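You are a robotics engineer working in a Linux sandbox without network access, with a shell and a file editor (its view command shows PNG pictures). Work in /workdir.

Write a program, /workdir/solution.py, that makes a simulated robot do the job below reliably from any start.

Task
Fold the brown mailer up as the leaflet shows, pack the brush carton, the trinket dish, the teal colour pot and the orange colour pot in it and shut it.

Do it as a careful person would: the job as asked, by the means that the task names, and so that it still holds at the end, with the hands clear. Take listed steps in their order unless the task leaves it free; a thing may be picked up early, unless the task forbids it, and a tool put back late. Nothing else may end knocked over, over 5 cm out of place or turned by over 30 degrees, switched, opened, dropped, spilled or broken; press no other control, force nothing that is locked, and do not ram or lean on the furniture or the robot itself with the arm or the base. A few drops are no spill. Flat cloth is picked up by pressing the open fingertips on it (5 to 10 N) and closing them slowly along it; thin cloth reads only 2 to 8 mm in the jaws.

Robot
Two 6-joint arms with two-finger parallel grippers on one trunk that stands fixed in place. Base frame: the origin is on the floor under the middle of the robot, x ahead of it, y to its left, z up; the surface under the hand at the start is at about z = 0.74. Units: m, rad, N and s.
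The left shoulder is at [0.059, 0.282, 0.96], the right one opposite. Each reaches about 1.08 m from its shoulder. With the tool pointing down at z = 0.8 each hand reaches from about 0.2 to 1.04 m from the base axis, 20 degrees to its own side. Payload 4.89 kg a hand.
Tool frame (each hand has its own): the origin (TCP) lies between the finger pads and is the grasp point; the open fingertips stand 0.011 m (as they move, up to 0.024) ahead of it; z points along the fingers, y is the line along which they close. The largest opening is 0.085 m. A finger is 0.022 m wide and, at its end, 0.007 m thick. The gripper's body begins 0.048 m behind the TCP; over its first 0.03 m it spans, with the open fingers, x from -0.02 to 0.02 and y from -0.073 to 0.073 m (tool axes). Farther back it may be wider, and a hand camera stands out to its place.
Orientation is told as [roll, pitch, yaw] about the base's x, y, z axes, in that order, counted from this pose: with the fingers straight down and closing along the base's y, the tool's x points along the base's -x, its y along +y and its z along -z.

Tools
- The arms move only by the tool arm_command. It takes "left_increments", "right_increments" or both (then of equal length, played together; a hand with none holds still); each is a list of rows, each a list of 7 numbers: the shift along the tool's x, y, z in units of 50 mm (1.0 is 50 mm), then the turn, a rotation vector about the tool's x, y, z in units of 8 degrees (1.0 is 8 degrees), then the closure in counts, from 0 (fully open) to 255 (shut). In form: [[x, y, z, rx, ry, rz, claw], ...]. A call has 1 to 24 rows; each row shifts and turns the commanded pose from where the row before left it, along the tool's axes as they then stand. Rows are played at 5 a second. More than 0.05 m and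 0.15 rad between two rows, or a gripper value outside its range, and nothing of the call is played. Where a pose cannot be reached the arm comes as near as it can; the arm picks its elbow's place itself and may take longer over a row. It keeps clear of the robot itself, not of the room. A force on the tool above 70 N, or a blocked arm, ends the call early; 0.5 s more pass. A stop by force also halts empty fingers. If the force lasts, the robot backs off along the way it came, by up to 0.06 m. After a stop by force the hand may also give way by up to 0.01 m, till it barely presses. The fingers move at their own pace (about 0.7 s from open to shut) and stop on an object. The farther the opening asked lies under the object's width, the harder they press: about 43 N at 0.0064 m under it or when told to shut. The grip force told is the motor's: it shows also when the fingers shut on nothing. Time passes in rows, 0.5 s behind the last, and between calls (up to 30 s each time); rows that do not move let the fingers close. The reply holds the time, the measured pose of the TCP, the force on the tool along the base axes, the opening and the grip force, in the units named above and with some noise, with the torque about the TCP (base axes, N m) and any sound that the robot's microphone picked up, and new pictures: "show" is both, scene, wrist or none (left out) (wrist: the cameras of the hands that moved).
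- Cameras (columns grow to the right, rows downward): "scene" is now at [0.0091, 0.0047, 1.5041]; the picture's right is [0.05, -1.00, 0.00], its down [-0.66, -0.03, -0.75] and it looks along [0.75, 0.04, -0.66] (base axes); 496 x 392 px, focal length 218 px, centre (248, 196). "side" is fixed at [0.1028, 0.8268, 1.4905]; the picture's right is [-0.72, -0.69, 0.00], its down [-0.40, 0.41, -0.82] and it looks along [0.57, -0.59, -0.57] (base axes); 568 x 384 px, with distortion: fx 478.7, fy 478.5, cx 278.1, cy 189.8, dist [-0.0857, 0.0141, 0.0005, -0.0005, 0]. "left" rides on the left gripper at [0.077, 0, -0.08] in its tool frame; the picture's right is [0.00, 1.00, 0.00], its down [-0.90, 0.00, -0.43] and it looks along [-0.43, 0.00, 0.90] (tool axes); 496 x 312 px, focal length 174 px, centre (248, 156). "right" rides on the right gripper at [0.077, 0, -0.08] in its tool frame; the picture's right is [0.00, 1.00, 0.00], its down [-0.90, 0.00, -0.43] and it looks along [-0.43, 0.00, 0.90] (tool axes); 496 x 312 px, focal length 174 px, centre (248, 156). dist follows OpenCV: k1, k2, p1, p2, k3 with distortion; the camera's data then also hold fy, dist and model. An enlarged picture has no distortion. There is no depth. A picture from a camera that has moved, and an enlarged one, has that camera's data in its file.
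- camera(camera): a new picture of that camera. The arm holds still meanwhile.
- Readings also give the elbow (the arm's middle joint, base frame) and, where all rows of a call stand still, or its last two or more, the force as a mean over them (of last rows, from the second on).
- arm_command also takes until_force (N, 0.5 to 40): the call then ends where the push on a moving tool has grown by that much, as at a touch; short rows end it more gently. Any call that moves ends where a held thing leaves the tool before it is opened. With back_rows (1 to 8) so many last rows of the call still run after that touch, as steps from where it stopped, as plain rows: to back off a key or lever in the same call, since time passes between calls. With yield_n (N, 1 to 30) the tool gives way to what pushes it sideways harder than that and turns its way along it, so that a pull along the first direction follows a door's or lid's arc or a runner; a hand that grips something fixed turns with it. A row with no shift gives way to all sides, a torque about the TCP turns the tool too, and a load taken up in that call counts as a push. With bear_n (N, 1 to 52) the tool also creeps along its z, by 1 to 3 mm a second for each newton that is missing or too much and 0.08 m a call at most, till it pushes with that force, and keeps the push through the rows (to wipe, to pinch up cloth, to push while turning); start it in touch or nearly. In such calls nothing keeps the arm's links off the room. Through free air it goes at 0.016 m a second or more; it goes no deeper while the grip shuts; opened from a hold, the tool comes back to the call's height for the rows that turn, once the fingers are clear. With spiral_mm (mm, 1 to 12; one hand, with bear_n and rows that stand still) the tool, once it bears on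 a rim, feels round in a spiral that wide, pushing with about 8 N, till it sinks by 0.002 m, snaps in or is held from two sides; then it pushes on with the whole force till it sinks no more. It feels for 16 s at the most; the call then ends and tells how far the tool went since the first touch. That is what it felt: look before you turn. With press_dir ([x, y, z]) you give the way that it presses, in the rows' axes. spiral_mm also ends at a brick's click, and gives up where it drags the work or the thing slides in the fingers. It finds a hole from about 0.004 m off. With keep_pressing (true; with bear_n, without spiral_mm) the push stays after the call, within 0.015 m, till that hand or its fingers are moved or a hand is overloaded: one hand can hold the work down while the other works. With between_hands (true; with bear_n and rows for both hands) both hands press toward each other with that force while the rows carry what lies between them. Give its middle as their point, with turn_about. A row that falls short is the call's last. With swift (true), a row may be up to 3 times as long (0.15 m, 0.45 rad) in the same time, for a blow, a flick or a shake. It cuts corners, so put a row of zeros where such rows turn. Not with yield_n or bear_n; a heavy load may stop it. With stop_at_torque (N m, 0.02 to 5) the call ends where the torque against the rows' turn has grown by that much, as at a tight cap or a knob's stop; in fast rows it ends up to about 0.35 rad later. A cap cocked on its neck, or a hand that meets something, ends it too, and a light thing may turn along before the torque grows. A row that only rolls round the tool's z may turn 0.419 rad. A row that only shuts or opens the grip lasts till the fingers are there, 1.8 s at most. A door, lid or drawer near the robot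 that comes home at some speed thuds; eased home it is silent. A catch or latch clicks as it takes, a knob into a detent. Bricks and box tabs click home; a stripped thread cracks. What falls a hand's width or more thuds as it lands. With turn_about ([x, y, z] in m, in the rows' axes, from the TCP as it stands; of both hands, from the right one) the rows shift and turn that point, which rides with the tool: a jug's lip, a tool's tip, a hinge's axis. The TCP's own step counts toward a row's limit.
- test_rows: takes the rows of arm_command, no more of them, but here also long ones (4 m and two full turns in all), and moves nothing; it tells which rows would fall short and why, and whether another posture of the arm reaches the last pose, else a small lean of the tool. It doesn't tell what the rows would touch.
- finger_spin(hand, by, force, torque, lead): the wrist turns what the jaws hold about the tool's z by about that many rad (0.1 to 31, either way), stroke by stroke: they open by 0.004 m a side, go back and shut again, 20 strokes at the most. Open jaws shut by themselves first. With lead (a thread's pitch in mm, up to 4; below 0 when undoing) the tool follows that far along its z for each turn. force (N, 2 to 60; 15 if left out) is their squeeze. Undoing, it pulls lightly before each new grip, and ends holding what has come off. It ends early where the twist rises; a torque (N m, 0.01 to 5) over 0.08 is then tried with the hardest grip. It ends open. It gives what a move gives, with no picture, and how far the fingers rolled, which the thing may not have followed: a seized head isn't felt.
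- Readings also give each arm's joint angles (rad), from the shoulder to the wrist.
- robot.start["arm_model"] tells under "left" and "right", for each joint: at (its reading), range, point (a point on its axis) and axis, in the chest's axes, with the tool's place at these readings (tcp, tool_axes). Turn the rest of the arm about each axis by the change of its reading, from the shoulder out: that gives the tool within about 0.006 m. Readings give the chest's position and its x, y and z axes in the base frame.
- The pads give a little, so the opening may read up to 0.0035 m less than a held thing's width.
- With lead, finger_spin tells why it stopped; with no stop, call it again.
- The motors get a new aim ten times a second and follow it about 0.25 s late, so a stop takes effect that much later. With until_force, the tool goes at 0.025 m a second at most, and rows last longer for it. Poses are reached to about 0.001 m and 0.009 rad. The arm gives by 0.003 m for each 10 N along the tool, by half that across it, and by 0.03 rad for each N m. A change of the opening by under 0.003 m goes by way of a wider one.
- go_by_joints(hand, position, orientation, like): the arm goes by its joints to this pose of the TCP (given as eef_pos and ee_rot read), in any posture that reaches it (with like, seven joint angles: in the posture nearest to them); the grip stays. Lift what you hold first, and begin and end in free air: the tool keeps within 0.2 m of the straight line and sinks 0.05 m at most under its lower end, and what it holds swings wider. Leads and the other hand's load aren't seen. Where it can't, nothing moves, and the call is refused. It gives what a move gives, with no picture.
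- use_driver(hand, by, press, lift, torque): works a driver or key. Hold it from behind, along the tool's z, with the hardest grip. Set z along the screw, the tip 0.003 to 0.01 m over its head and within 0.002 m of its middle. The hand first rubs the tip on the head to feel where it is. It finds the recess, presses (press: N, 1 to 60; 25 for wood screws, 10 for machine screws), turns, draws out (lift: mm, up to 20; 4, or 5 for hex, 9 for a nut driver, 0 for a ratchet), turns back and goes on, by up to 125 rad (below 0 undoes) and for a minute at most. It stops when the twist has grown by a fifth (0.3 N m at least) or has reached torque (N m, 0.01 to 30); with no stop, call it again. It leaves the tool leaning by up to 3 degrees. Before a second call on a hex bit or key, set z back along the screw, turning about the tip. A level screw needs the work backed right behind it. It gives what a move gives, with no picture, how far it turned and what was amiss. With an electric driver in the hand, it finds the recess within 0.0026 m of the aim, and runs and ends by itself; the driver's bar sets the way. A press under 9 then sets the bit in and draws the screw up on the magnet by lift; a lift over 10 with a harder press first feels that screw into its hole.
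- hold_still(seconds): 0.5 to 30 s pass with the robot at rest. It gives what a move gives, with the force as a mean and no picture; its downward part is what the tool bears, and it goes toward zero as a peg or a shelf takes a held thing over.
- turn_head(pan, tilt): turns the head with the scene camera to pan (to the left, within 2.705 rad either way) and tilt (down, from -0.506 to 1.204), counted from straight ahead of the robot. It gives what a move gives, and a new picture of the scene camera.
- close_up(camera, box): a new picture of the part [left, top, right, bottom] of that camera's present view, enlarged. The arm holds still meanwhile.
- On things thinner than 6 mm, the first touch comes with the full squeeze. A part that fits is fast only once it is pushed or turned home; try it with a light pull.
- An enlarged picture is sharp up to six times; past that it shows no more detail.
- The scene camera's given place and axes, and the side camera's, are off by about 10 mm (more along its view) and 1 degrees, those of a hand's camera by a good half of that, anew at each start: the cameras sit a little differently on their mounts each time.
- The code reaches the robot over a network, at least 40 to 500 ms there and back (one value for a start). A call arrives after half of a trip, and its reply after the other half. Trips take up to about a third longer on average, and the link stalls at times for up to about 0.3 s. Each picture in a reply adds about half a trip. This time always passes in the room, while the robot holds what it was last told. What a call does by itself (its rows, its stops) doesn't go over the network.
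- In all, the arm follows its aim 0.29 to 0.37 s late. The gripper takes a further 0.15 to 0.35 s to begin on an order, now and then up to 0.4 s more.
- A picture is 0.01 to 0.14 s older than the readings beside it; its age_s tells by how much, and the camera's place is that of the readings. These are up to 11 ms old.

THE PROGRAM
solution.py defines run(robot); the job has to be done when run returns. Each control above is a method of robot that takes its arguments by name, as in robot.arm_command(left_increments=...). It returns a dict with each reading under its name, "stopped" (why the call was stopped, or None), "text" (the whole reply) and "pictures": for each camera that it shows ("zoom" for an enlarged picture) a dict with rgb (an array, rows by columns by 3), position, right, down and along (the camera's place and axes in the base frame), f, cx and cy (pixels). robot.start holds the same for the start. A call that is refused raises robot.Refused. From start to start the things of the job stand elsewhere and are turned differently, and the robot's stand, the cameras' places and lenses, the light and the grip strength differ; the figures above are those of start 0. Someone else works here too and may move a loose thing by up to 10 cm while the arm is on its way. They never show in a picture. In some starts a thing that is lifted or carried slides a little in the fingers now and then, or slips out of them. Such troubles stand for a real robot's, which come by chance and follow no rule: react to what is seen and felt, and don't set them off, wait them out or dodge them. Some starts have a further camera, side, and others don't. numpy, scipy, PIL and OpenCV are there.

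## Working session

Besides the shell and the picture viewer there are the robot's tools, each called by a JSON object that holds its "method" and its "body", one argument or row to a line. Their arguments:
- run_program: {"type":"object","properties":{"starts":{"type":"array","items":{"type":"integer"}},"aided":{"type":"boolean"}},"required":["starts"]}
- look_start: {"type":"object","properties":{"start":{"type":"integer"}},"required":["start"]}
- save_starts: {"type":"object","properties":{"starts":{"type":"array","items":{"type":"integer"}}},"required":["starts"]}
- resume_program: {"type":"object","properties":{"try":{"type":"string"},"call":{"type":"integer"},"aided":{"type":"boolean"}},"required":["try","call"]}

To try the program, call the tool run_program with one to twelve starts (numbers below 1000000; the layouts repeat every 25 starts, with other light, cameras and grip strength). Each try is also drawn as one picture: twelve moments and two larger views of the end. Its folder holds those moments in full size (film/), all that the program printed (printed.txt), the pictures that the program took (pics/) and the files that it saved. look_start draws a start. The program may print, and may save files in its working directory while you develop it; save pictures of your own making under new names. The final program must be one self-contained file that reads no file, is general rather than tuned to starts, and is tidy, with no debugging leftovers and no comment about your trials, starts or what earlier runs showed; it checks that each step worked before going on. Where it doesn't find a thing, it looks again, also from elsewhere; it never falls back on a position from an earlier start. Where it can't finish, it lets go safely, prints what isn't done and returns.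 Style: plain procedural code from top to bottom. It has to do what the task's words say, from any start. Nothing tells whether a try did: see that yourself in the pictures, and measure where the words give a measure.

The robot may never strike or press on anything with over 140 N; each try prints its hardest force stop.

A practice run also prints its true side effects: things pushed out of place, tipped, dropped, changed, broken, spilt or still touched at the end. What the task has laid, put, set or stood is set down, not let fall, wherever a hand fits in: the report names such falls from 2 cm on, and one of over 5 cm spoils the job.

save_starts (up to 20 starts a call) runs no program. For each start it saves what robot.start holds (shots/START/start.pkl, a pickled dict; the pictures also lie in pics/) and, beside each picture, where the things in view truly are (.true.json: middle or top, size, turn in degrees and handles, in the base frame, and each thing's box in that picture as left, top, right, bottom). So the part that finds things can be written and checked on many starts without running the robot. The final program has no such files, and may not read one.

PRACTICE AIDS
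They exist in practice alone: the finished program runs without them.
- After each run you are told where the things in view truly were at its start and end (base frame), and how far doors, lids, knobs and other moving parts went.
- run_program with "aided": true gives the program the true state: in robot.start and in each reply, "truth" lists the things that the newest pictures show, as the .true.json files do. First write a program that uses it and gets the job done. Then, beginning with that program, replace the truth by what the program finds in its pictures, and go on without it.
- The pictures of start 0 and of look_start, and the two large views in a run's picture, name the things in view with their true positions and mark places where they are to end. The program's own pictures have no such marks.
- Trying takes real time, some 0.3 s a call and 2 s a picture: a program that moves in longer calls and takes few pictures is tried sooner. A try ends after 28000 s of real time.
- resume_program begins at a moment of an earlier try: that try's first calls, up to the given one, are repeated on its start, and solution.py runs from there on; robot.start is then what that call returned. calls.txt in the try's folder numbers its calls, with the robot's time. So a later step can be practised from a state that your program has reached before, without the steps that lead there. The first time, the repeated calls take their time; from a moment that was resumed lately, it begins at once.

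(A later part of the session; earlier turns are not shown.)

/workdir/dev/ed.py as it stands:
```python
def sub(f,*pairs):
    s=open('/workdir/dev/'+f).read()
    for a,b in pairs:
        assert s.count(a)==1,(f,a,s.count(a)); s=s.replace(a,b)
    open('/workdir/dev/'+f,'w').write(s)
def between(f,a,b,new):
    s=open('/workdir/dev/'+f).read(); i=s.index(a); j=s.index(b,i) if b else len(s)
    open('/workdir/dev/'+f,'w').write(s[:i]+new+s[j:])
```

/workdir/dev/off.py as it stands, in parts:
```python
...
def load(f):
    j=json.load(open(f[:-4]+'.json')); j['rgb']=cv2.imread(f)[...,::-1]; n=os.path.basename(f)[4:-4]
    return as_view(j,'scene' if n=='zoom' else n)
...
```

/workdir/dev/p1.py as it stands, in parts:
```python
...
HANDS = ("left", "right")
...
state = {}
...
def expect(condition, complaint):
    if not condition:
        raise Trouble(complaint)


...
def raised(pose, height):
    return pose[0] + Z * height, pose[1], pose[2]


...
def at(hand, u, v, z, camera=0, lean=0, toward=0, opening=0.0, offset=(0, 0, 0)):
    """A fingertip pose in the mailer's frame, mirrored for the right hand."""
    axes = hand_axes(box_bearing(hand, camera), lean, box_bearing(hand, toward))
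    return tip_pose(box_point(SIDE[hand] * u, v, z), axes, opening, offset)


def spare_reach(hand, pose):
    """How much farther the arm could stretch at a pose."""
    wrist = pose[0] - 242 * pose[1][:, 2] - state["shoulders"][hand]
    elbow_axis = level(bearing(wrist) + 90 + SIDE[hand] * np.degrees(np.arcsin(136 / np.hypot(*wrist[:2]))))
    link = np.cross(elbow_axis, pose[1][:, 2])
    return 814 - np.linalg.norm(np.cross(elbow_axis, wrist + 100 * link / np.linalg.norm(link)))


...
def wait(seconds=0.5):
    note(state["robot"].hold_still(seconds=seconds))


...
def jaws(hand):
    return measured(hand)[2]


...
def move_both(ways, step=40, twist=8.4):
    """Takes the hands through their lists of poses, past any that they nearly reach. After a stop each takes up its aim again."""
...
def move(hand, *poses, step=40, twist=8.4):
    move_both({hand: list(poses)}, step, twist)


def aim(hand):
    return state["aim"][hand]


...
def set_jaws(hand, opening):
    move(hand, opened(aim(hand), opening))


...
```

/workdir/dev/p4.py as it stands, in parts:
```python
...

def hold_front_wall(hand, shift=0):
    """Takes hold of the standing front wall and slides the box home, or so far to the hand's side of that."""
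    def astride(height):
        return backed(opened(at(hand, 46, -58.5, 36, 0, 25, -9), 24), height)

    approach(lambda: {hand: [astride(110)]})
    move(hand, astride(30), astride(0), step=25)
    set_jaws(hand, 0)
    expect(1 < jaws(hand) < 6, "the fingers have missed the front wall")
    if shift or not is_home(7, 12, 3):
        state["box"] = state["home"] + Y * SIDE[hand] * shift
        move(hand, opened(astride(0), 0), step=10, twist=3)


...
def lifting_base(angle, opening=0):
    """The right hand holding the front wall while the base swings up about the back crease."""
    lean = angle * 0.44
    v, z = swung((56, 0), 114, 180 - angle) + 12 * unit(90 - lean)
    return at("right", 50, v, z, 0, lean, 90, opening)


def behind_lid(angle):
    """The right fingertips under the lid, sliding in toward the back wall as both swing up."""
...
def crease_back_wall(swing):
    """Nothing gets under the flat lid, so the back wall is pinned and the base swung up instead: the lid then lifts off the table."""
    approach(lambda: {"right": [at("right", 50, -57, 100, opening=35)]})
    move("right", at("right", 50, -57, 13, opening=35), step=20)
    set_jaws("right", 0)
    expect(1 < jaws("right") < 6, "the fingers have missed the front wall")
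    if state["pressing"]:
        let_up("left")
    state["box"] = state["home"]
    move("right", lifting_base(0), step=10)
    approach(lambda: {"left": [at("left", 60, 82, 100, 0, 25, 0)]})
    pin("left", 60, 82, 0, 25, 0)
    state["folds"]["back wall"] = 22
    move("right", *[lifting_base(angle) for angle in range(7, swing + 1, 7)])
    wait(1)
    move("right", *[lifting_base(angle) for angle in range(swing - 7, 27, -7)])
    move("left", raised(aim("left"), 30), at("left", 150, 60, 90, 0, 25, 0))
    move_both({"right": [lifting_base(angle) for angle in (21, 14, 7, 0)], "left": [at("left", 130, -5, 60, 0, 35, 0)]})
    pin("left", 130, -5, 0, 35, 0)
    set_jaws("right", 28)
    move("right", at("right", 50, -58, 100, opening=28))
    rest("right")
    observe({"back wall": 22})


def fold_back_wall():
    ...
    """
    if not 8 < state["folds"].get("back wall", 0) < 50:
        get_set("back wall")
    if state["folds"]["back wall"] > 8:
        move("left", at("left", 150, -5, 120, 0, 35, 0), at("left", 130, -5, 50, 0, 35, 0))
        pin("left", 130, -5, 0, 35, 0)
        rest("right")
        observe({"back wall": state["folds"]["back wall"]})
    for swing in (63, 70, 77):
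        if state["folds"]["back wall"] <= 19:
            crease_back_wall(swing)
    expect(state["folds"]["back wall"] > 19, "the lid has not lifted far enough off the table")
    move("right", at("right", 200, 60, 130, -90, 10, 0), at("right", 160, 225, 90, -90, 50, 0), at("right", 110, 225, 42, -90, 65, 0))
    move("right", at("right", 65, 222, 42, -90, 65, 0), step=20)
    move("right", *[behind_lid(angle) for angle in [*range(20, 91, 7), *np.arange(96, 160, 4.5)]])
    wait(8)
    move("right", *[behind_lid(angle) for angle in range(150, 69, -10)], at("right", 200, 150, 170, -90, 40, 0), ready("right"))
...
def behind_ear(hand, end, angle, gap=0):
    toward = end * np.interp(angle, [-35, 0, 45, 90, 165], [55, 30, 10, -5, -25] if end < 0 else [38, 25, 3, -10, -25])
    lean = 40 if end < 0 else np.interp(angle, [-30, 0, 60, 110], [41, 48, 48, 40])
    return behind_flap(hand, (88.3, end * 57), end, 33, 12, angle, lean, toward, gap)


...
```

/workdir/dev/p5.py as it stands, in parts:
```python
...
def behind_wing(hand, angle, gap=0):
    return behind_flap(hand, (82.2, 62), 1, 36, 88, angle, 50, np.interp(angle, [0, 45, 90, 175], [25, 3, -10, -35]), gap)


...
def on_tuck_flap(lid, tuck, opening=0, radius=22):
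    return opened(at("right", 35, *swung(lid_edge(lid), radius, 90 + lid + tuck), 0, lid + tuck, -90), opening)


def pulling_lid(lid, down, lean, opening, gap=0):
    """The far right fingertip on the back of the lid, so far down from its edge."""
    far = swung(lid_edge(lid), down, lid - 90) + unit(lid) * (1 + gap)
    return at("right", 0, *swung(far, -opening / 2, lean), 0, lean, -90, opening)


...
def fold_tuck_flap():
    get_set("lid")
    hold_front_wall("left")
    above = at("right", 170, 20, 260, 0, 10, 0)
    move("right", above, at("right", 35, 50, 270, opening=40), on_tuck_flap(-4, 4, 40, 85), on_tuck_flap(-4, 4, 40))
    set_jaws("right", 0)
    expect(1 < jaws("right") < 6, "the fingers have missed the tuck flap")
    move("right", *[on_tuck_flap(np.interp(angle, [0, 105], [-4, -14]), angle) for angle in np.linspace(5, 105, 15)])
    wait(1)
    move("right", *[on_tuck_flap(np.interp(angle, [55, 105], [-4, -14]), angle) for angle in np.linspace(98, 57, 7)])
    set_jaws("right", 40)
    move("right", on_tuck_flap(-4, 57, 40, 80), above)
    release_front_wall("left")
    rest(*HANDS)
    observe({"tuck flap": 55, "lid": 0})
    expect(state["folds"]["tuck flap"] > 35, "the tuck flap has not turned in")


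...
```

{"method": "run_program", "body": {
  "starts": [20,21,6],
  "aided": true
}}

```text
start 20: the program ran to its end; ended at 393 s after 275 calls; force stops 1, the hardest at 70 N; side effects: none; picture: runs/099_start20/film.png
truly, at the start (base frame, m): brown mailer middle [0.87, -0.004, 0.741], turned 61.0 degrees; brush carton middle [0.856, 0.34, 0.749], turned 159.0 degrees; brown mailer inside top [0.867, -0.002, 0.742], turned 61.0 degrees; trinket dish middle [0.82, 0.246, 0.75], turned 45.0 degrees; colour pot middle [1.019, -0.293, 0.75], turned 148.0 degrees; colour pot middle [0.952, -0.299, 0.75], turned -118.0 degrees; brown mailer tuck flap middle [0.658, 0.116, 0.741], turned to -0.0 degrees (shut 90.0, open 0.0); brown mailer right lid wing middle [0.775, 0.167, 0.741], turned to 0.0 degrees (shut 90.0, open 0.0); brown mailer lid middle [0.727, 0.077, 0.741], turned to -0.0 degrees (shut 90.0, open 0.0); letter d block middle [0.78, 0.505, 0.76], turned 94.0 degrees; letter e block middle [0.78, 0.555, 0.76], turned -93.0 degrees; brown mailer left lid wing middle [0.674, -0.011, 0.741], turned to 0.0 degrees (shut 90.0, open 0.0); brown mailer right back ear middle [0.855, 0.134, 0.741], turned to 0.0 degrees (shut 90.0, open 0.0); letter a block middle [0.84, 0.505, 0.76], turned -85.0 degrees; brown mailer back wall middle [0.798, 0.037, 0.741], turned to -0.0 degrees (shut 90.0, open 0.0)
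truly, at the end (base frame, m): brown mailer middle [0.757, 0.001, 0.741], turned -90.0 degrees; brush carton middle [0.856, 0.34, 0.749], turned 159.0 degrees; brown mailer inside top [0.761, 0.001, 0.742], turned -90.0 degrees; trinket dish middle [0.745, 0.322, 0.75], turned 44.0 degrees; colour pot middle [1.019, -0.293, 0.75], turned 148.0 degrees; colour pot middle [0.952, -0.299, 0.75], turned -118.0 degrees; brown mailer left lid wing middle [0.805, 0.103, 0.852], turned to 0.8 degrees (shut 90.0, open 0.0); brown mailer right lid wing middle [0.805, -0.102, 0.852], turned to 0.0 degrees (shut 90.0, open 0.0); brown mailer left inner wall middle [0.757, 0.177, 0.742], turned to -0.0 degrees (shut 90.0, open 0.0); brown mailer right inner wall middle [0.756, -0.175, 0.741], turned to -0.0 degrees (shut 90.0, open 0.0); brown mailer left front ear middle [0.695, 0.113, 0.767], turned to -17.0 degrees (shut 90.0, open 0.0); brown mailer left wall top middle [0.757, 0.148, 0.741], turned to 1.3 degrees (shut 90.0, open 0.0); brown mailer right front ear middle [0.694, -0.111, 0.767], turned to -17.0 degrees (shut 90.0, open 0.0); brown mailer right wall top middle [0.756, -0.147, 0.741], turned to 0.0 degrees (shut 90.0, open 0.0); brown mailer left outer wall middle [0.757, 0.119, 0.741], turned to -0.0 degrees (shut 90.0, open 0.0); brown mailer left back ear middle [0.82, 0.112, 0.767], turned to -20.4 degrees (shut 90.0, open 0.0)
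truly, parts that move: brown mailer tuck flap turns from 90 (shut) to 0 (open) degrees: -0 at the start, -0 to 0.3 on the way, 0.3 at the end; brown mailer right lid wing turns from 90 (shut) to 0 (open) degrees: 0 at the start, 0 to 0.2 on the way, 0 at the end; brown mailer lid turns from 90 (shut) to 0 (open) degrees: -0 at the start, -1.7 to 3.2 on the way, 0.6 at the end; brown mailer left lid wing turns from 90 (shut) to 0 (open) degrees: 0 at the start, -0.2 to 1 on the way, 0.8 at the end; brown mailer right back ear turns from 90 (shut) to 0 (open) degrees: 0 at the start, -43.2 to 0.1 on the way, -43.2 at the end; brown mailer back wall turns from 90 (shut) to 0 (open) degrees: -0 at the start, -0.2 to 156.1 on the way, 93.6 at the end; brown mailer left back ear turns from 90 (shut) to 0 (open) degrees: 0 at the start, -43.2 to 1.3 on the way, -20.4 at the end; brown mailer left outer wall turns from 90 (shut) to 0 (open) degrees: -0 at the start, -0.2 to 1.1 on the way, -0 at the end
fold_back_wall: stopped in row 5 (right hand): the force on the tool passed its limit at 70 N (the readings are from after the stop); the commanded pose is now the measured one
fold_back_wall: forced
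observe: the mailer cannot be made out

start 21: the program ran to its end; ended at 385 s after 246 calls; force stops 0; side effects: none; picture: runs/099_start21/film.png
truly, at the start (base frame, m): brown mailer middle [0.859, 0.003, 0.741], turned 103.0 degrees; brush carton middle [0.8, 0.269, 0.749], turned 176.0 degrees; brown mailer inside top [0.855, 0.003, 0.742], turned 103.0 degrees; trinket dish middle [0.937, 0.274, 0.75], turned 105.0 degrees; colour pot middle [0.95, -0.322, 0.75], turned 138.0 degrees; colour pot middle [0.876, -0.314, 0.75], turned 176.0 degrees; brown mailer right lid wing middle [0.673, 0.066, 0.741], turned to 0.0 degrees (shut 90.0, open 0.0); brown mailer left lid wing middle [0.719, -0.134, 0.741], turned to 0.0 degrees (shut 90.0, open 0.0); brown mailer right back ear middle [0.754, 0.095, 0.741], turned to 0.0 degrees (shut 90.0, open 0.0); letter d block middle [0.73, 0.455, 0.76], turned 94.0 degrees; brown mailer tuck flap middle [0.621, -0.051, 0.741], turned to -0.0 degrees (shut 90.0, open 0.0); brown mailer right inner wall middle [0.819, 0.175, 0.741], turned to 0.0 degrees (shut 90.0, open 0.0); brown mailer right wall top middle [0.826, 0.147, 0.741], turned to 0.0 degrees (shut 90.0, open 0.0); brown mailer lid middle [0.698, -0.034, 0.741], turned to -0.0 degrees (shut 90.0, open 0.0); brown mailer left back ear middle [0.805, -0.125, 0.741], turned to 0.0 degrees (shut 90.0, open 0.0); letter a block middle [0.79, 0.455, 0.76], turned -85.0 degrees
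truly, at the end (base frame, m): brown mailer middle [0.707, -0.029, 0.741], turned -89.0 degrees; brush carton middle [0.8, 0.269, 0.749], turned 176.0 degrees; brown mailer inside top [0.711, -0.029, 0.742], turned -89.0 degrees; trinket dish middle [0.937, 0.274, 0.75], turned 105.0 degrees; colour pot middle [0.95, -0.322, 0.75], turned 138.0 degrees; colour pot middle [0.876, -0.314, 0.75], turned 176.0 degrees; brown mailer left lid wing middle [0.757, 0.075, 0.852], turned to 0.9 degrees (shut 90.0, open 0.0); brown mailer right lid wing middle [0.76, -0.131, 0.852], turned to 0.0 degrees (shut 90.0, open 0.0); brown mailer left inner wall middle [0.705, 0.148, 0.742], turned to 0.2 degrees (shut 90.0, open 0.0); brown mailer right inner wall middle [0.709, -0.205, 0.741], turned to -0.0 degrees (shut 90.0, open 0.0); brown mailer left wall top middle [0.705, 0.119, 0.741], turned to 1.3 degrees (shut 90.0, open 0.0); brown mailer right front ear middle [0.645, -0.141, 0.767], turned to -20.4 degrees (shut 90.0, open 0.0); brown mailer left front ear middle [0.642, 0.082, 0.767], turned to -20.4 degrees (shut 90.0, open 0.0); brown mailer right wall top middle [0.709, -0.176, 0.741], turned to 0.0 degrees (shut 90.0, open 0.0); brown mailer left outer wall middle [0.706, 0.089, 0.741], turned to -0.0 degrees (shut 90.0, open 0.0); brown mailer left back ear middle [0.768, 0.084, 0.767], turned to -16.4 degrees (shut 90.0, open 0.0)
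truly, parts that move: brown mailer right lid wing turns from 90 (shut) to 0 (open) degrees: 0 at the start, -0.3 to 0 on the way, 0 at the end; brown mailer left lid wing turns from 90 (shut) to 0 (open) degrees: 0 at the start, 0 to 1 on the way, 0.9 at the end; brown mailer right back ear turns from 90 (shut) to 0 (open) degrees: 0 at the start, -35.2 to 0.1 on the way, -35.2 at the end; brown mailer tuck flap turns from 90 (shut) to 0 (open) degrees: -0 at the start, -0 to 0.3 on the way, 0.2 at the end; brown mailer right inner wall turns from 90 (shut) to 0 (open) degrees: 0 at the start, 0 to 0 on the way, -0 at the end; brown mailer right wall top turns from 90 (shut) to 0 (open) degrees: 0 at the start, 0 to 0 on the way, 0 at the end; brown mailer lid turns from 90 (shut) to 0 (open) degrees: -0 at the start, -0.7 to 1.7 on the way, 0.9 at the end; brown mailer left back ear turns from 90 (shut) to 0 (open) degrees: 0 at the start, -35.2 to 1.3 on the way, -16.4 at the end
fold_back_wall: forced
observe: the mailer cannot be made out

start 6: the program ran to its end; ended at 399 s after 215 calls; force stops 0; side effects: none; picture: runs/099_start6/film.png
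truly, at the start (base frame, m): brown mailer middle [0.814, -0.205, 0.741], turned 14.0 degrees; brush carton middle [0.745, 0.205, 0.749], turned 147.0 degrees; brown mailer inside top [0.813, -0.201, 0.742], turned 14.0 degrees; trinket dish middle [0.987, 0.155, 0.75], turned -74.0 degrees; colour pot middle [0.956, -0.345, 0.75], turned 148.0 degrees; colour pot middle [0.767, -0.437, 0.75], turned -58.0 degrees; brown mailer left inner wall middle [0.643, -0.247, 0.741], turned to -0.0 degrees (shut 90.0, open 0.0); brown mailer left wall top middle [0.671, -0.24, 0.741], turned to -0.0 degrees (shut 90.0, open 0.0); brown mailer left front ear middle [0.724, -0.311, 0.741], turned to -0.0 degrees (shut 90.0, open 0.0); brown mailer left outer wall middle [0.699, -0.233, 0.741], turned to -0.0 degrees (shut 90.0, open 0.0); brown mailer left back ear middle [0.685, -0.153, 0.741], turned to 0.0 degrees (shut 90.0, open 0.0); brown mailer tuck flap middle [0.756, 0.032, 0.741], turned to -0.0 degrees (shut 90.0, open 0.0); letter d block middle [0.73, 0.405, 0.76], turned 94.0 degrees; pouring collar middle [0.74, -0.55, 0.746], turned -90.0 degrees; brown mailer front wall middle [0.834, -0.285, 0.741], turned to 0.0 degrees (shut 90.0, open 0.0); letter a block middle [0.79, 0.405, 0.76], turned -85.0 degrees
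truly, at the end (base frame, m): brown mailer middle [0.708, -0.04, 0.741], turned -90.0 degrees; brush carton middle [0.743, 0.28, 0.749], turned 180.0 degrees; brown mailer inside top [0.712, -0.04, 0.742], turned -90.0 degrees; trinket dish middle [0.975, 0.211, 0.75], turned -74.0 degrees; colour pot middle [0.956, -0.345, 0.75], turned 148.0 degrees; colour pot middle [0.767, -0.437, 0.75], turned -58.0 degrees; brown mailer left lid wing middle [0.755, 0.062, 0.852], turned to 0.8 degrees (shut 90.0, open 0.0); brown mailer right lid wing middle [0.756, -0.143, 0.852], turned to 0.1 degrees (shut 90.0, open 0.0); brown mailer left inner wall middle [0.707, 0.136, 0.742], turned to 0.1 degrees (shut 90.0, open 0.0); brown mailer right inner wall middle [0.709, -0.217, 0.741], turned to -0.0 degrees (shut 90.0, open 0.0); brown mailer left wall top middle [0.707, 0.107, 0.741], turned to 1.3 degrees (shut 90.0, open 0.0); brown mailer right wall top middle [0.709, -0.188, 0.741], turned to 0.0 degrees (shut 90.0, open 0.0); brown mailer left front ear middle [0.643, 0.07, 0.767], turned to -23.9 degrees (shut 90.0, open 0.0); brown mailer right front ear middle [0.644, -0.152, 0.767], turned to -23.9 degrees (shut 90.0, open 0.0); brown mailer left outer wall middle [0.707, 0.078, 0.741], turned to -0.0 degrees (shut 90.0, open 0.0); brown mailer right outer wall middle [0.709, -0.158, 0.741], turned to 0.0 degrees (shut 90.0, open 0.0)
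truly, parts that move: brown mailer left inner wall turns from 90 (shut) to 0 (open) degrees: -0 at the start, -0 to 0.1 on the way, 0.1 at the end; brown mailer left wall top turns from 90 (shut) to 0 (open) degrees: -0 at the start, -0 to 1.8 on the way, 1.3 at the end; brown mailer left front ear turns from 90 (shut) to 0 (open) degrees: -0 at the start, -48.5 to -0 on the way, -23.9 at the end; brown mailer left outer wall turns from 90 (shut) to 0 (open) degrees: -0 at the start, -0.2 to 0.7 on the way, -0 at the end; brown mailer left back ear turns from 90 (shut) to 0 (open) degrees: 0 at the start, -43.1 to 1.3 on the way, -20.9 at the end; brown mailer tuck flap turns from 90 (shut) to 0 (open) degrees: -0 at the start, -0 to 0.1 on the way, 0.1 at the end; brown mailer front wall turns from 90 (shut) to 0 (open) degrees: 0 at the start, 0 to 157.8 on the way, 94 at the end; brown mailer back wall turns from 90 (shut) to 0 (open) degrees: -0 at the start, -0.2 to 156.1 on the way, 93.9 at the end
```

```bash
cd /workdir && for r in $(ls -d runs/* | tail -3); do echo $r; sed -n '/^3 /,$p' $r/log.txt | grep -v "^   up\|^   hold" | cut -c1-170; done
```

```text
runs/099_start20
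3 bring_home #68 t87
  o5 #74 bring_home s0.94 [869.7  -3.9 150.5] e[-0.3  0.3 -0. ]
    steer:1008 l d[-1.6 -0.2  3.2] f[-1.   0.8  5. ] l0 r d[ 0.5 -0.1  2.5] f[-3.9  0.6  7.3] l0
    steer:1008 l d[-0.8 -0.3  2.6] f[1.1 4.7 9.8] l14 r d[ 1.  -0.5  2.5] f[ 1.8 -3.9  7.5] l14
  o6 #84 bring_home s0.99 [825.3 -64.3  85.3] e[ 0.   0.8 -0. ]
  o7 #91 bring_home s0.91 [824.9 -64.6  85.3] e[-0.5  0.4 -0.2]
    steer:1008 l d[-0.7 -0.4  2.5] f[-1.8  1.2  5.5] l12 r d[ 0.6 -0.5  2. ] f[0.7 1.  4.6] l24
    steer:1008 l d[-1.   1.   4.6] f[-3.7  5.1 13.6] l0 r d[0.4 0.7 4.5] f[ 4.4  0.5 10.4] l0
  o8 #101 bring_home s1.00 [747.1 -15.5   8.9] e[ 0.2  0.2 -0.1]
  o9 #107 bring_home s0.97 [747.  -15.5   8.8] e[ 0.1  0.1 -0.1]
    steer:1008 l d[ 0.4 -0.5  2.9] f[-0.6 -0.6  6.4] l0 r d[ 0.2 -0.9  2.9] f[-1.4 -1.   8.2] l0
    steer:1008 l d[-1.  2.  3.] f[-3.5  4.2  8.9] l0 r d[2.3 1.3 3. ] f[3.2 2.8 6.9] l0
  o10 #116 bring_home s1.00 [754.4  -9.5   3.7] e[ 0.4  0.5 -0.3]
4 raise_front_wall #116 t156
  o11 #123 make_room s0.98 [754.5  -9.4   3.7] e[ 0.5  0.6 -0.3]
  o12 #127 approach s0.89 [753.8  -9.4   3.6] e[-0.2  0.2 -0.2]
  o13 #141 raise_front_ s0.96 [756.   -9.4   4.1] e[0.4 0.2 0. ] fw=82 lfe=-7/-10 rfe=-8/-10
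5 fold_back_wall #141 t192
  o14 #148 make_room s0.93 [756.4  -9.4   4.1] e[0.4 0.6 0.1]
  o15 #152 approach s0.95 [755.7  -9.6   4.1] e[ 0.1  0.2 -0. ]
  o16 #161 get_set s0.96 [758.6  -0.9   0.7] e[ 0.3  0.1 -0.2] bw=0
  o17 #165 approach s0.95 [758.4  -0.8   0.7] e[ 0.3  0.3 -0.4]
  o18 #172 approach s0.89 [759.2   0.   -0.2] e[ 0.4  0.  -0. ] (fw 90)
   !! #181 crease_back_wall:1165 stopped in row 5 (right hand): the force on the tool passed its limit at 70 N (the readings are from after the
   XX #181 stopped in row 5 (right hand): the force on the tool passed its limit at 70 N (the readings are from after the stop); the commanded pose is now the measured on
   TT stopped in row 5 (right hand): the force on the tool passed its limit at 70 N (the readings are from after the stop); the commanded pose is now the measured one
  o19 #198 tries s0.10 [766.    4.3  -0.6] e[ 2.   2.3 -0.6]
5 fold_back_wall #198 t260
  o20 #206 fold_back_wa s0.84 [763.5   1.8  -0.5] e[ 0.4  0.  -0.1] bw=11/11
  o21 #210 approach s0.72 [763.7   2.2  -0.6] e[ 0.5  0.4 -0.3]
  o22 #218 approach s0.83 [757.7  -0.2   0. ] e[ 0.7  0.1 -0.2] (fw 90)
  o23 #236 crease_back_ s0.91 [755.3   0.1  -0.3] e[ 0.3  0.1 -0.3] bw=22/22
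   XX #236 forced [0.1, 0.0] [-8.2  0.7 27.5] [-0.7 -0.2  0.2]
   TT forced
   XX #251 the mailer cannot be made out [0.1, 0.0] [ 0.2  0.2 -0.5] [ 0.8 -0.2  0. ]
  o24 #251 tries s0.09 [755.3   0.1  -0.3] e[-3.7  0.1 -0.3]
5 fold_back_wall #251 t328
  o25 #259 fold_back_wa s0.90 [755.1   0.1  -0.4] e[-0.1  0.1 -0.1] bw=20/20
  o26 #275 fold_back_wa s0.98 [756.8   1.1  -0.1] e[-0.2  0.5 -0.1] bw=95 lid=-1 fw=89 lfe=-13/-17 lbe=-21/-20 rfe=-12/-17 rbe=-21
6 fold_ears('right',) #275 t392
end 392.0
runs/099_start21
3 bring_home #50 t69
  o4 #56 bring_home s0.87 [ 858.     3.4 -167. ] e[-0.7 -0.   0. ]
    steer:1008 l d[0.7 0.1 3. ] f[ 0.5 -0.1  2.6] l0 r d[ 0.5 -0.2  2.9] f[-2.3 -0.9  8.9] l0
    steer:1008 l d[-2.2 -1.8  4.3] f[0.7 4.2 9.1] l3 r d[-0.  -3.5  2.5] f[-0.1 -6.6 10.6] l3
  o5 #66 bring_home s0.88 [776.2  72.  -91. ] e[-0.6 -0.9 -0.2]
  o6 #72 bring_home s0.79 [776.8  72.1 -91.2] e[-0.2 -0.7 -0.3]
    steer:1008 l d[-0.4  0.7  2.4] f[0.7 1.1 3.9] l1 r d[-0.1 -1.2  2.9] f[-0.9 -1.   6. ] l1
    steer:1008 l d[ 0.3 -0.4  2.7] f[-1.6  2.5  7.9] l3 r d[-0.1 -3.9  2.7] f[ 0.  -3.8  6.8] l3
  o7 #81 bring_home s0.91 [763.6  52.5 -80.1] e[ 0.5 -0.5 -0.3]
  o8 #87 bring_home s0.87 [762.7  53.  -80. ] e[-0.3  0.  -0.2]
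    steer:1008 l d[-1.2 -0.9  2.4] f[-1.  -1.5  3.6] l12 r d[-0.4  0.6  2.4] f[-2.4 -0.6  5.7] l6
    steer:1008 l d[ 0.2 -0.6  3. ] f[ 4.4 -2.2  6.3] l0 r d[ 0.7 -1.9  4.6] f[-4.1 -2.8  9. ] l0
  o9 #97 bring_home s0.97 [696.4 -15.4  -6.1] e[ 0.3 -0.3  0. ]
  o10 #103 bring_home s0.97 [696.3 -15.4  -6.1] e[-0.1 -0.1 -0.1]
    steer:1008 l d[-0.1 -0.6  3. ] f[-0.6 -2.   5.1] l0 r d[0.6 1.2 2.9] f[-2.9  0.9  7.4] l0
    steer:1008 l d[ 0.9 -0.4  2.9] f[ 2.8 -2.8  7. ] l0 r d[-0.1  0.1  3. ] f[-4.1 -1.4  7.8] l0
  o11 #112 bring_home s1.00 [703.  -22.3  -2.5] e[0.2 0.  0.2]
4 raise_front_wall #112 t159
  o12 #119 make_room s0.97 [703.1 -22.4  -2.6] e[ 0.1 -0.4  0.4]
  o13 #123 approach s0.87 [702.3 -22.3  -2.6] e[-0.7  0.1 -0. ]
  o14 #137 raise_front_ s0.95 [704.4 -23.   -2.2] e[ 0.1 -0.3 -0. ] fw=82 lfe=-7/-9 rfe=-7/-9
5 fold_back_wall #137 t200
  o15 #144 make_room s0.99 [704.7 -23.1  -2.2] e[ 0.7 -0.1 -0.2]
  o16 #148 get_set s0.94 [704.3 -22.8  -2.2] e[-0.  -0.1 -0. ] bw=0
  o17 #152 approach s0.90 [704.3 -22.7  -2.2] e[ 0.2  0.2 -0.3]
  o18 #159 approach s0.96 [707.1 -31.3  -0.1] e[ 0.1  0.1 -0. ] (fw 90)
  o19 #177 crease_back_ s0.88 [705.9 -33.8  -0.3] e[-0.1  0.2 -0.3] bw=19/18
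  o20 #181 approach s0.84 [705.9 -33.7  -0.2] e[ 0.1  0.3 -0. ]
  o21 #189 approach s0.69 [704.9 -29.6  -0.1] e[ 0.8 -0.1  0.1] (fw 90)
  o22 #207 crease_back_ s0.88 [704.2 -29.3  -0.1] e[ 0.2 -0.1 -0.1] bw=23/22
   XX #207 forced [0.0, 0.0] [-6.7  2.7 25.6] [0.3 0.9 0.5]
   TT forced
   XX #222 the mailer cannot be made out [0.0, 0.0] [-0.3 -1.1 -0.9] [-0.1  0.6  0.4]
  o23 #222 tries s0.09 [704.2 -29.3  -0.1] e[-3.8 -0.3 -0.1]
5 fold_back_wall #222 t314
  o24 #230 fold_back_wa s0.88 [704.1 -29.1  -0.1] e[ 0.1 -0.2 -0.1] bw=21/21
  o25 #246 fold_back_wa s0.97 [707.2 -28.4   0.7] e[ 0.1  0.5 -0.1] bw=93 lid=-0 fw=89 lfe=-15/-20 lbe=-17/-16 rfe=-15/-20 rbe=-17
6 fold_ears('right',) #246 t383
end 383.4
runs/099_start6
3 bring_home #86 t139
  o6 #92 bring_home s0.91 [ 813.6 -204.6  103.9] e[-0.3  0.5 -0.2]
    steer:1008 l d[ 0.4 -0.9  2.2] f[-2.4  2.6  4.5] l14 r d[ 0.1 -1.   2.1] f[-1.5 -2.4  4.6] l14
    steer:1008 l d[1.6 1.9 4.4] f[-1.7  3.9  9.2] l3 r d[-1.3 -0.8  4.3] f[ 0.  -4.   9.1] l3
  o7 #102 bring_home s0.85 [760.9 -80.4  82.1] e[-0.2  1.   0.1]
  o8 #109 bring_home s0.92 [761.2 -81.3  82.2] e[0.2 0.  0.2]
    steer:1008 l d[ 0.5 -1.1  2.7] f[-0.8 -0.4  5.2] l4 r d[0.4 0.4 2.6] f[-1.2  1.7  4.7] l8
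    steer:1008 l d[-0.1  0.1  4.7] f[-3.5  2.5  9.6] l0 r d[ 1.  -0.2  4.7] f[4.3 1.9 9.5] l0
  o9 #119 bring_home s1.00 [704.3 -50.7   9.2] e[ 0.4 -0.5  0.3]
  o10 #125 bring_home s0.95 [704.1 -50.8   9.2] e[ 0.4 -0.5 -0. ]
    steer:1008 l d[ 1.2 -0.5  2.9] f[-1.5  1.4  3.9] l0 r d[ 0.1 -0.7  3. ] f[-1.7 -0.7  5.5] l0
    steer:1008 l d[-1.   0.3  2.9] f[-2.2  3.   6.1] l0 r d[0.1 0.4 3.2] f[1.9 1.4 5.8] l0
  o11 #134 bring_home s1.00 [704.8 -45.7   2.5] e[ 0.9 -0.1 -0.3]
4 raise_front_wall #134 t227
  o12 #141 make_room s0.98 [704.9 -45.8   2.5] e[ 0.9  0.2 -0.5]
  o13 #145 approach s0.86 [704.1 -46.2   2.5] e[ 0.1 -0.6 -0.1]
  o14 #159 raise_front_ s0.94 [705.7 -45.6   2.7] e[ 0.3  0.  -0.2] fw=81 lfe=-3/-9 rfe=-7/-9
5 fold_back_wall #159 t275
  o15 #166 make_room s0.87 [706.2 -45.9   2.7] e[ 1.2  0.1 -0.3]
  o16 #170 get_set s0.94 [705.3 -45.9   2.7] e[-0.  -0.2 -0.2] bw=0 (lfe -9)
  o17 #174 approach s0.96 [705.8 -45.8   2.7] e[ 0.4 -0.2 -0.1] (fw 85) (lfe -9)
  o18 #181 approach s0.93 [705.5 -40.5   0.3] e[ 0.3 -0.5  0.1] (fw 90)
  o19 #199 crease_back_ s0.89 [706.9 -41.4   0.1] e[ 0.  -0.5 -0.1] bw=20/20 (lfe -9) (fw 85)
  o20 #215 fold_back_wa s0.98 [708.1 -40.6   0.3] e[ 0.4 -0.2  0. ] bw=95 lid=-1 fw=90 lfe=-18/-24 lbe=-22 rfe=-17/-24 rbe=-22
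6 fold_ears('right',) #215 t396
end 396.3
```

```bash
cd /workdir/dev && cat > /tmp/e.py <<'E'
exec(open('/workdir/dev/ed.py').read())
sub('p4.py',('''def hold_front_wall(hand, shift=0):''','''def check_hold(hand, panel):
    expect(1 < jaws(hand) < 6, f"the {panel} is not between the fingers")


def hold_front_wall(hand, shift=0):'''),
('''    expect(1 < jaws(hand) < 6, "the fingers have missed the front wall")
''','''    check_hold(hand, "front wall")
'''),
('''    expect(1 < jaws("right") < 6, "the fingers have missed the front wall")
''','''    check_hold("right", "front wall")
'''),
('''    """Nothing gets under the flat lid, so the back wall is pinned and the base swung up instead: the lid then lifts off the table."""
''','''    """Nothing gets under the flat lid, so the back wall is pinned and the base swung up instead: the lid then lifts off the table.

    The base is lowered the last of the way between loose fingers, as the wall may have slid down in them.
    """
'''),
('''    wait(1)
    move("right", *[lifting_base(angle) for angle in range(swing - 7, 27, -7)])
    move("left", raised(aim("left"), 30), at("left", 150, 60, 90, 0, 25, 0))
    move_both({"right": [lifting_base(angle) for angle in (21, 14, 7, 0)], "left": [at("left", 130, -5, 60, 0, 35, 0)]})
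''','''    wait(1)
    check_hold("right", "front wall")
    move("right", *[lifting_base(angle) for angle in range(swing - 7, 27, -7)])
    move("left", raised(aim("left"), 30), at("left", 150, 60, 90, 0, 25, 0))
    check_hold("right", "front wall")
    move_both({"right": [lifting_base(22), lifting_base(16)], "left": [at("left", 130, -5, 60, 0, 35, 0)]})
    set_jaws("right", 10)
    move("right", lifting_base(8, 10), lifting_base(0, 10), step=8)
'''),
("for swing in (63, 70, 77):","for swing in (63, 70, 70):"))
sub('p5.py',('''    expect(1 < jaws("right") < 6, "the fingers have missed the tuck flap")
''','''    check_hold("right", "tuck flap")
'''))
E
python /tmp/e.py; cd /workdir; cat > /tmp/a.py <<'E'
exec(open('/workdir/dev/off.py').read())
state['shoulders']=pickle.load(open('/workdir/runs/078_start116/state17.pkl','rb'))[0]['shoulders']
for y in (-40,0,40):
    state['box']=np.array([758.,y,0])
    print(y,[round(spare_reach('right',lifting_base(a))) for a in (56,63,70)],'lid',min(round(spare_reach('right',behind_lid(a))) for a in range(20,160,5)),
      [round(spare_reach('right',p)) for p in (at("right", 160, 225, 90, -90, 50, 0),at("right", 200, 150, 170, -90, 40, 0),at("right", 35, 50, 270),on_tuck_flap(-4,4,40,85),pulling_lid(0,20,0,75,12))],
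      [min(round(spare_reach(h,behind_ear(h,1,a))) for a in range(-30,166,10)) for h in HANDS],[min(round(spare_reach(h,behind_wing(h,a))) for a in range(0,178,10)) for h in HANDS])
E
python /tmp/a.py; dev/build.sh
```

```text
-40 [27, 0, -27] lid 0 [-2, 58, 35, 28, 77] [4, 16] [38, 44]
0 [11, -15, -41] lid -4 [-3, 58, 18, 12, 58] [11, 11] [42, 42]
40 [-6, -31, -58] lid -11 [-5, 55, 1, -6, 38] [16, 4] [44, 38]
```

{"method": "run_program", "body": {
  "starts": [20,45,21],
  "aided": true
}}

```text
start 20: the program ran to its end; ended at 371 s after 278 calls; force stops 0; side effects: kit box left side is still touched; picture: runs/100_start20/film.png
truly, at the start (base frame, m): brown mailer middle [0.87, -0.004, 0.741], turned 61.0 degrees; brush carton middle [0.856, 0.34, 0.749], turned 159.0 degrees; brown mailer inside top [0.867, -0.002, 0.742], turned 61.0 degrees; trinket dish middle [0.82, 0.246, 0.75], turned 45.0 degrees; colour pot middle [1.019, -0.293, 0.75], turned 148.0 degrees; colour pot middle [0.952, -0.299, 0.75], turned -118.0 degrees; brown mailer tuck flap middle [0.658, 0.116, 0.741], turned to -0.0 degrees (shut 90.0, open 0.0); brown mailer right lid wing middle [0.775, 0.167, 0.741], turned to 0.0 degrees (shut 90.0, open 0.0); brown mailer lid middle [0.727, 0.077, 0.741], turned to -0.0 degrees (shut 90.0, open 0.0); letter d block middle [0.78, 0.505, 0.76], turned 94.0 degrees; letter e block middle [0.78, 0.555, 0.76], turned -93.0 degrees; brown mailer left lid wing middle [0.674, -0.011, 0.741], turned to 0.0 degrees (shut 90.0, open 0.0); brown mailer right back ear middle [0.855, 0.134, 0.741], turned to 0.0 degrees (shut 90.0, open 0.0); letter a block middle [0.84, 0.505, 0.76], turned -85.0 degrees; brown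 mailer back wall middle [0.798, 0.037, 0.741], turned to -0.0 degrees (shut 90.0, open 0.0)
truly, at the end (base frame, m): brown mailer middle [0.758, -0.004, 0.741], turned -88.0 degrees; brush carton middle [0.856, 0.34, 0.749], turned 159.0 degrees; brown mailer inside top [0.762, -0.004, 0.742], turned -88.0 degrees; trinket dish middle [0.746, 0.321, 0.75], turned 44.0 degrees; colour pot middle [1.019, -0.293, 0.75], turned 148.0 degrees; colour pot middle [0.952, -0.299, 0.75], turned -118.0 degrees; brown mailer left wall top middle [0.754, 0.143, 0.741], turned to 1.7 degrees (shut 90.0, open 0.0); brown mailer left outer wall middle [0.755, 0.114, 0.741], turned to -0.2 degrees (shut 90.0, open 0.0); brown mailer left inner wall middle [0.753, 0.172, 0.742], turned to 0.0 degrees (shut 90.0, open 0.0); brown mailer left front ear middle [0.691, 0.107, 0.766], turned to -10.2 degrees (shut 90.0, open 0.0); brown mailer left back ear middle [0.834, 0.111, 0.751], turned to 1.2 degrees (shut 90.0, open 0.0); brown mailer right lid wing middle [0.921, -0.102, 0.781], turned to 0.0 degrees (shut 90.0, open 0.0); brown mailer front wall middle [0.699, -0.006, 0.767], turned to 82.3 degrees (shut 90.0, open 0.0); brown mailer right back ear middle [0.842, -0.114, 0.75], turned to 0.0 degrees (shut 90.0, open 0.0); brown mailer back wall middle [0.84, -0.001, 0.751], turned to 21.4 degrees (shut 90.0, open 0.0); brown mailer tuck flap middle [0.99, 0.003, 0.808], turned to 0.2 degrees (shut 90.0, open 0.0)
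truly, parts that move: brown mailer tuck flap turns from 90 (shut) to 0 (open) degrees: -0 at the start, -0 to 0.3 on the way, 0.2 at the end; brown mailer right lid wing turns from 90 (shut) to 0 (open) degrees: 0 at the start, 0 to 0.2 on the way, 0 at the end; brown mailer lid turns from 90 (shut) to 0 (open) degrees: -0 at the start, -1 to 0.2 on the way, -1 at the end; brown mailer left lid wing turns from 90 (shut) to 0 (open) degrees: 0 at the start, -0.2 to 1.1 on the way, 1 at the end; brown mailer right back ear turns from 90 (shut) to 0 (open) degrees: 0 at the start, 0 to 0 on the way, 0 at the end; brown mailer back wall turns from 90 (shut) to 0 (open) degrees: -0 at the start, -0.1 to 61.2 on the way, 21.4 at the end; brown mailer left back ear turns from 90 (shut) to 0 (open) degrees: 0 at the start, 0 to 1.4 on the way, 1.2 at the end; brown mailer left outer wall turns from 90 (shut) to 0 (open) degrees: -0 at the start, -0.2 to 1.2 on the way, -0.2 at the end
fold_back_wall: a pose is out of reach
move: a pose is out of reach
observe: the mailer cannot be made out
fold_back_wall: a pose is out of reach
move: a pose is out of reach
observe: the mailer cannot be made out
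fold_back_wall: a pose is out of reach
move: a pose is out of reach
observe: the mailer cannot be made out
TROUBLE a pose is out of reach

start 45: the program ran to its end; ended at 362 s after 285 calls; force stops 0; side effects: kit box left side is still touched; picture: runs/100_start45/film.png
truly, at the start (base frame, m): brown mailer middle [0.87, -0.004, 0.741], turned 61.0 degrees; brush carton middle [0.856, 0.34, 0.749], turned 159.0 degrees; brown mailer inside top [0.867, -0.002, 0.742], turned 61.0 degrees; trinket dish middle [0.82, 0.246, 0.75], turned 45.0 degrees; colour pot middle [1.019, -0.293, 0.75], turned 148.0 degrees; colour pot middle [0.952, -0.299, 0.75], turned -118.0 degrees; pouring collar middle [0.79, -0.45, 0.746], turned -90.0 degrees; mould key middle [0.885, -0.423, 0.748], turned -90.0 degrees; plaster cup model middle [0.785, -0.545, 0.766], turned -90.0 degrees; brown mailer left inner wall middle [0.783, -0.157, 0.741], turned to 0.0 degrees (shut 90.0, open 0.0); brown mailer tuck flap middle [0.658, 0.116, 0.741], turned to -0.0 degrees (shut 90.0, open 0.0); brown mailer left wall top middle [0.798, -0.132, 0.741], turned to 0.0 degrees (shut 90.0, open 0.0); mould key middle [0.94, -0.418, 0.748], turned -90.0 degrees; brown mailer right lid wing middle [0.775, 0.167, 0.741], turned to 0.0 degrees (shut 90.0, open 0.0); brown mailer left outer wall middle [0.812, -0.107, 0.741], turned to -0.0 degrees (shut 90.0, open 0.0); brown mailer left front ear middle [0.885, -0.143, 0.741], turned to -0.0 degrees (shut 90.0, open 0.0)
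truly, at the end (base frame, m): brown mailer middle [0.756, -0.001, 0.741], turned -88.0 degrees; brush carton middle [0.856, 0.34, 0.749], turned 159.0 degrees; brown mailer inside top [0.76, -0.001, 0.742], turned -88.0 degrees; trinket dish middle [0.744, 0.321, 0.75], turned 43.0 degrees; colour pot middle [1.019, -0.293, 0.75], turned 148.0 degrees; colour pot middle [0.952, -0.299, 0.75], turned -118.0 degrees; brown mailer left wall top middle [0.751, 0.146, 0.741], turned to 1.6 degrees (shut 90.0, open 0.0); brown mailer left outer wall middle [0.752, 0.117, 0.741], turned to -0.1 degrees (shut 90.0, open 0.0); brown mailer left inner wall middle [0.75, 0.175, 0.742], turned to 0.0 degrees (shut 90.0, open 0.0); brown mailer left front ear middle [0.689, 0.109, 0.766], turned to -8.9 degrees (shut 90.0, open 0.0); brown mailer right lid wing middle [0.919, -0.098, 0.781], turned to 0.0 degrees (shut 90.0, open 0.0); brown mailer left back ear middle [0.832, 0.114, 0.751], turned to 1.1 degrees (shut 90.0, open 0.0); brown mailer tuck flap middle [0.987, 0.007, 0.808], turned to 0.2 degrees (shut 90.0, open 0.0); brown mailer right back ear middle [0.839, -0.111, 0.75], turned to 0.0 degrees (shut 90.0, open 0.0); brown mailer front wall middle [0.696, -0.003, 0.767], turned to 80.8 degrees (shut 90.0, open 0.0); brown mailer lid middle [0.914, 0.004, 0.78], turned to -0.9 degrees (shut 90.0, open 0.0)
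truly, parts that move: brown mailer left inner wall turns from 90 (shut) to 0 (open) degrees: 0 at the start, 0 to 0 on the way, 0 at the end; brown mailer tuck flap turns from 90 (shut) to 0 (open) degrees: -0 at the start, -0 to 0.2 on the way, 0.2 at the end; brown mailer left wall top turns from 90 (shut) to 0 (open) degrees: 0 at the start, 0 to 2.3 on the way, 1.6 at the end; brown mailer right lid wing turns from 90 (shut) to 0 (open) degrees: 0 at the start, 0 to 0.1 on the way, 0 at the end; brown mailer left outer wall turns from 90 (shut) to 0 (open) degrees: -0 at the start, -0.2 to 1.3 on the way, -0.1 at the end; brown mailer left front ear turns from 90 (shut) to 0 (open) degrees: -0 at the start, -24.3 to -0 on the way, -8.9 at the end; brown mailer left lid wing turns from 90 (shut) to 0 (open) degrees: 0 at the start, -0.3 to 1.1 on the way, 1 at the end; brown mailer lid turns from 90 (shut) to 0 (open) degrees: -0 at the start, -0.9 to 0.3 on the way, -0.9 at the end
fold_back_wall: a pose is out of reach
move: a pose is out of reach
observe: the mailer cannot be made out
fold_back_wall: a pose is out of reach
move: a pose is out of reach
observe: the mailer cannot be made out
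fold_back_wall: a pose is out of reach
move: a pose is out of reach
observe: the mailer cannot be made out
TROUBLE a pose is out of reach

start 21: the program ran to its end; ended at 1014 s after 613 calls; force stops 0; side effects: none; picture: runs/100_start21/film.png
truly, at the start (base frame, m): brown mailer middle [0.859, 0.003, 0.741], turned 103.0 degrees; brush carton middle [0.8, 0.269, 0.749], turned 176.0 degrees; brown mailer inside top [0.855, 0.003, 0.742], turned 103.0 degrees; trinket dish middle [0.937, 0.274, 0.75], turned 105.0 degrees; colour pot middle [0.95, -0.322, 0.75], turned 138.0 degrees; colour pot middle [0.876, -0.314, 0.75], turned 176.0 degrees; brown mailer right lid wing middle [0.673, 0.066, 0.741], turned to 0.0 degrees (shut 90.0, open 0.0); brown mailer left lid wing middle [0.719, -0.134, 0.741], turned to 0.0 degrees (shut 90.0, open 0.0); brown mailer right back ear middle [0.754, 0.095, 0.741], turned to 0.0 degrees (shut 90.0, open 0.0); letter d block middle [0.73, 0.455, 0.76], turned 94.0 degrees; brown mailer tuck flap middle [0.621, -0.051, 0.741], turned to -0.0 degrees (shut 90.0, open 0.0); brown mailer right inner wall middle [0.819, 0.175, 0.741], turned to 0.0 degrees (shut 90.0, open 0.0); brown mailer right wall top middle [0.826, 0.147, 0.741], turned to 0.0 degrees (shut 90.0, open 0.0); brown mailer lid middle [0.698, -0.034, 0.741], turned to -0.0 degrees (shut 90.0, open 0.0); brown mailer left back ear middle [0.805, -0.125, 0.741], turned to 0.0 degrees (shut 90.0, open 0.0); letter a block middle [0.79, 0.455, 0.76], turned -85.0 degrees
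truly, at the end (base frame, m): brown mailer middle [0.713, -0.029, 0.741], turned -89.0 degrees; brush carton middle [0.745, -0.007, 0.751], turned 92.0 degrees; brown mailer inside top [0.717, -0.029, 0.742], turned -89.0 degrees; trinket dish middle [0.701, -0.011, 0.752], turned 107.0 degrees; colour pot middle [0.735, -0.077, 0.752], turned 138.0 degrees; colour pot middle [0.692, -0.078, 0.752], turned 179.0 degrees; letter d block middle [0.73, 0.455, 0.76], turned 94.0 degrees; letter e block middle [0.73, 0.505, 0.76], turned -93.0 degrees; pouring collar middle [0.74, -0.5, 0.746], turned -90.0 degrees; letter h block middle [0.73, 0.555, 0.76], turned -87.0 degrees; plaster cup model middle [0.735, -0.595, 0.766], turned -90.0 degrees; letter a block middle [0.73, 0.605, 0.76], turned -94.0 degrees; letter a block middle [0.79, 0.455, 0.76], turned -85.0 degrees; letter m block middle [0.79, 0.505, 0.76], turned -92.0 degrees; type tray middle [0.76, 0.555, 0.745], turned -90.0 degrees; letter k block middle [0.79, 0.555, 0.76], turned -86.0 degrees
truly, parts that move: brown mailer right lid wing turns from 90 (shut) to 0 (open) degrees: 0 at the start, -0.3 to 165.6 on the way, 95.6 at the end; brown mailer left lid wing turns from 90 (shut) to 0 (open) degrees: 0 at the start, 0 to 167 on the way, 96.4 at the end; brown mailer right back ear turns from 90 (shut) to 0 (open) degrees: 0 at the start, -45.9 to 152.4 on the way, 89.5 at the end; brown mailer tuck flap turns from 90 (shut) to 0 (open) degrees: -0 at the start, -0 to 110.4 on the way, 89.3 at the end; brown mailer right inner wall turns from 90 (shut) to 0 (open) degrees: 0 at the start, 0 to 105.4 on the way, 91.7 at the end; brown mailer right wall top turns from 90 (shut) to 0 (open) degrees: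 0 at the start, 0 to 100.3 on the way, 87.5 at the end; brown mailer lid turns from 90 (shut) to 0 (open) degrees: -0 at the start, -9.2 to 90.2 on the way, 90.2 at the end; brown mailer left back ear turns from 90 (shut) to 0 (open) degrees: 0 at the start, -45.9 to 162.3 on the way, 89.5 at the end
The mailer is folded, packed and shut.
```

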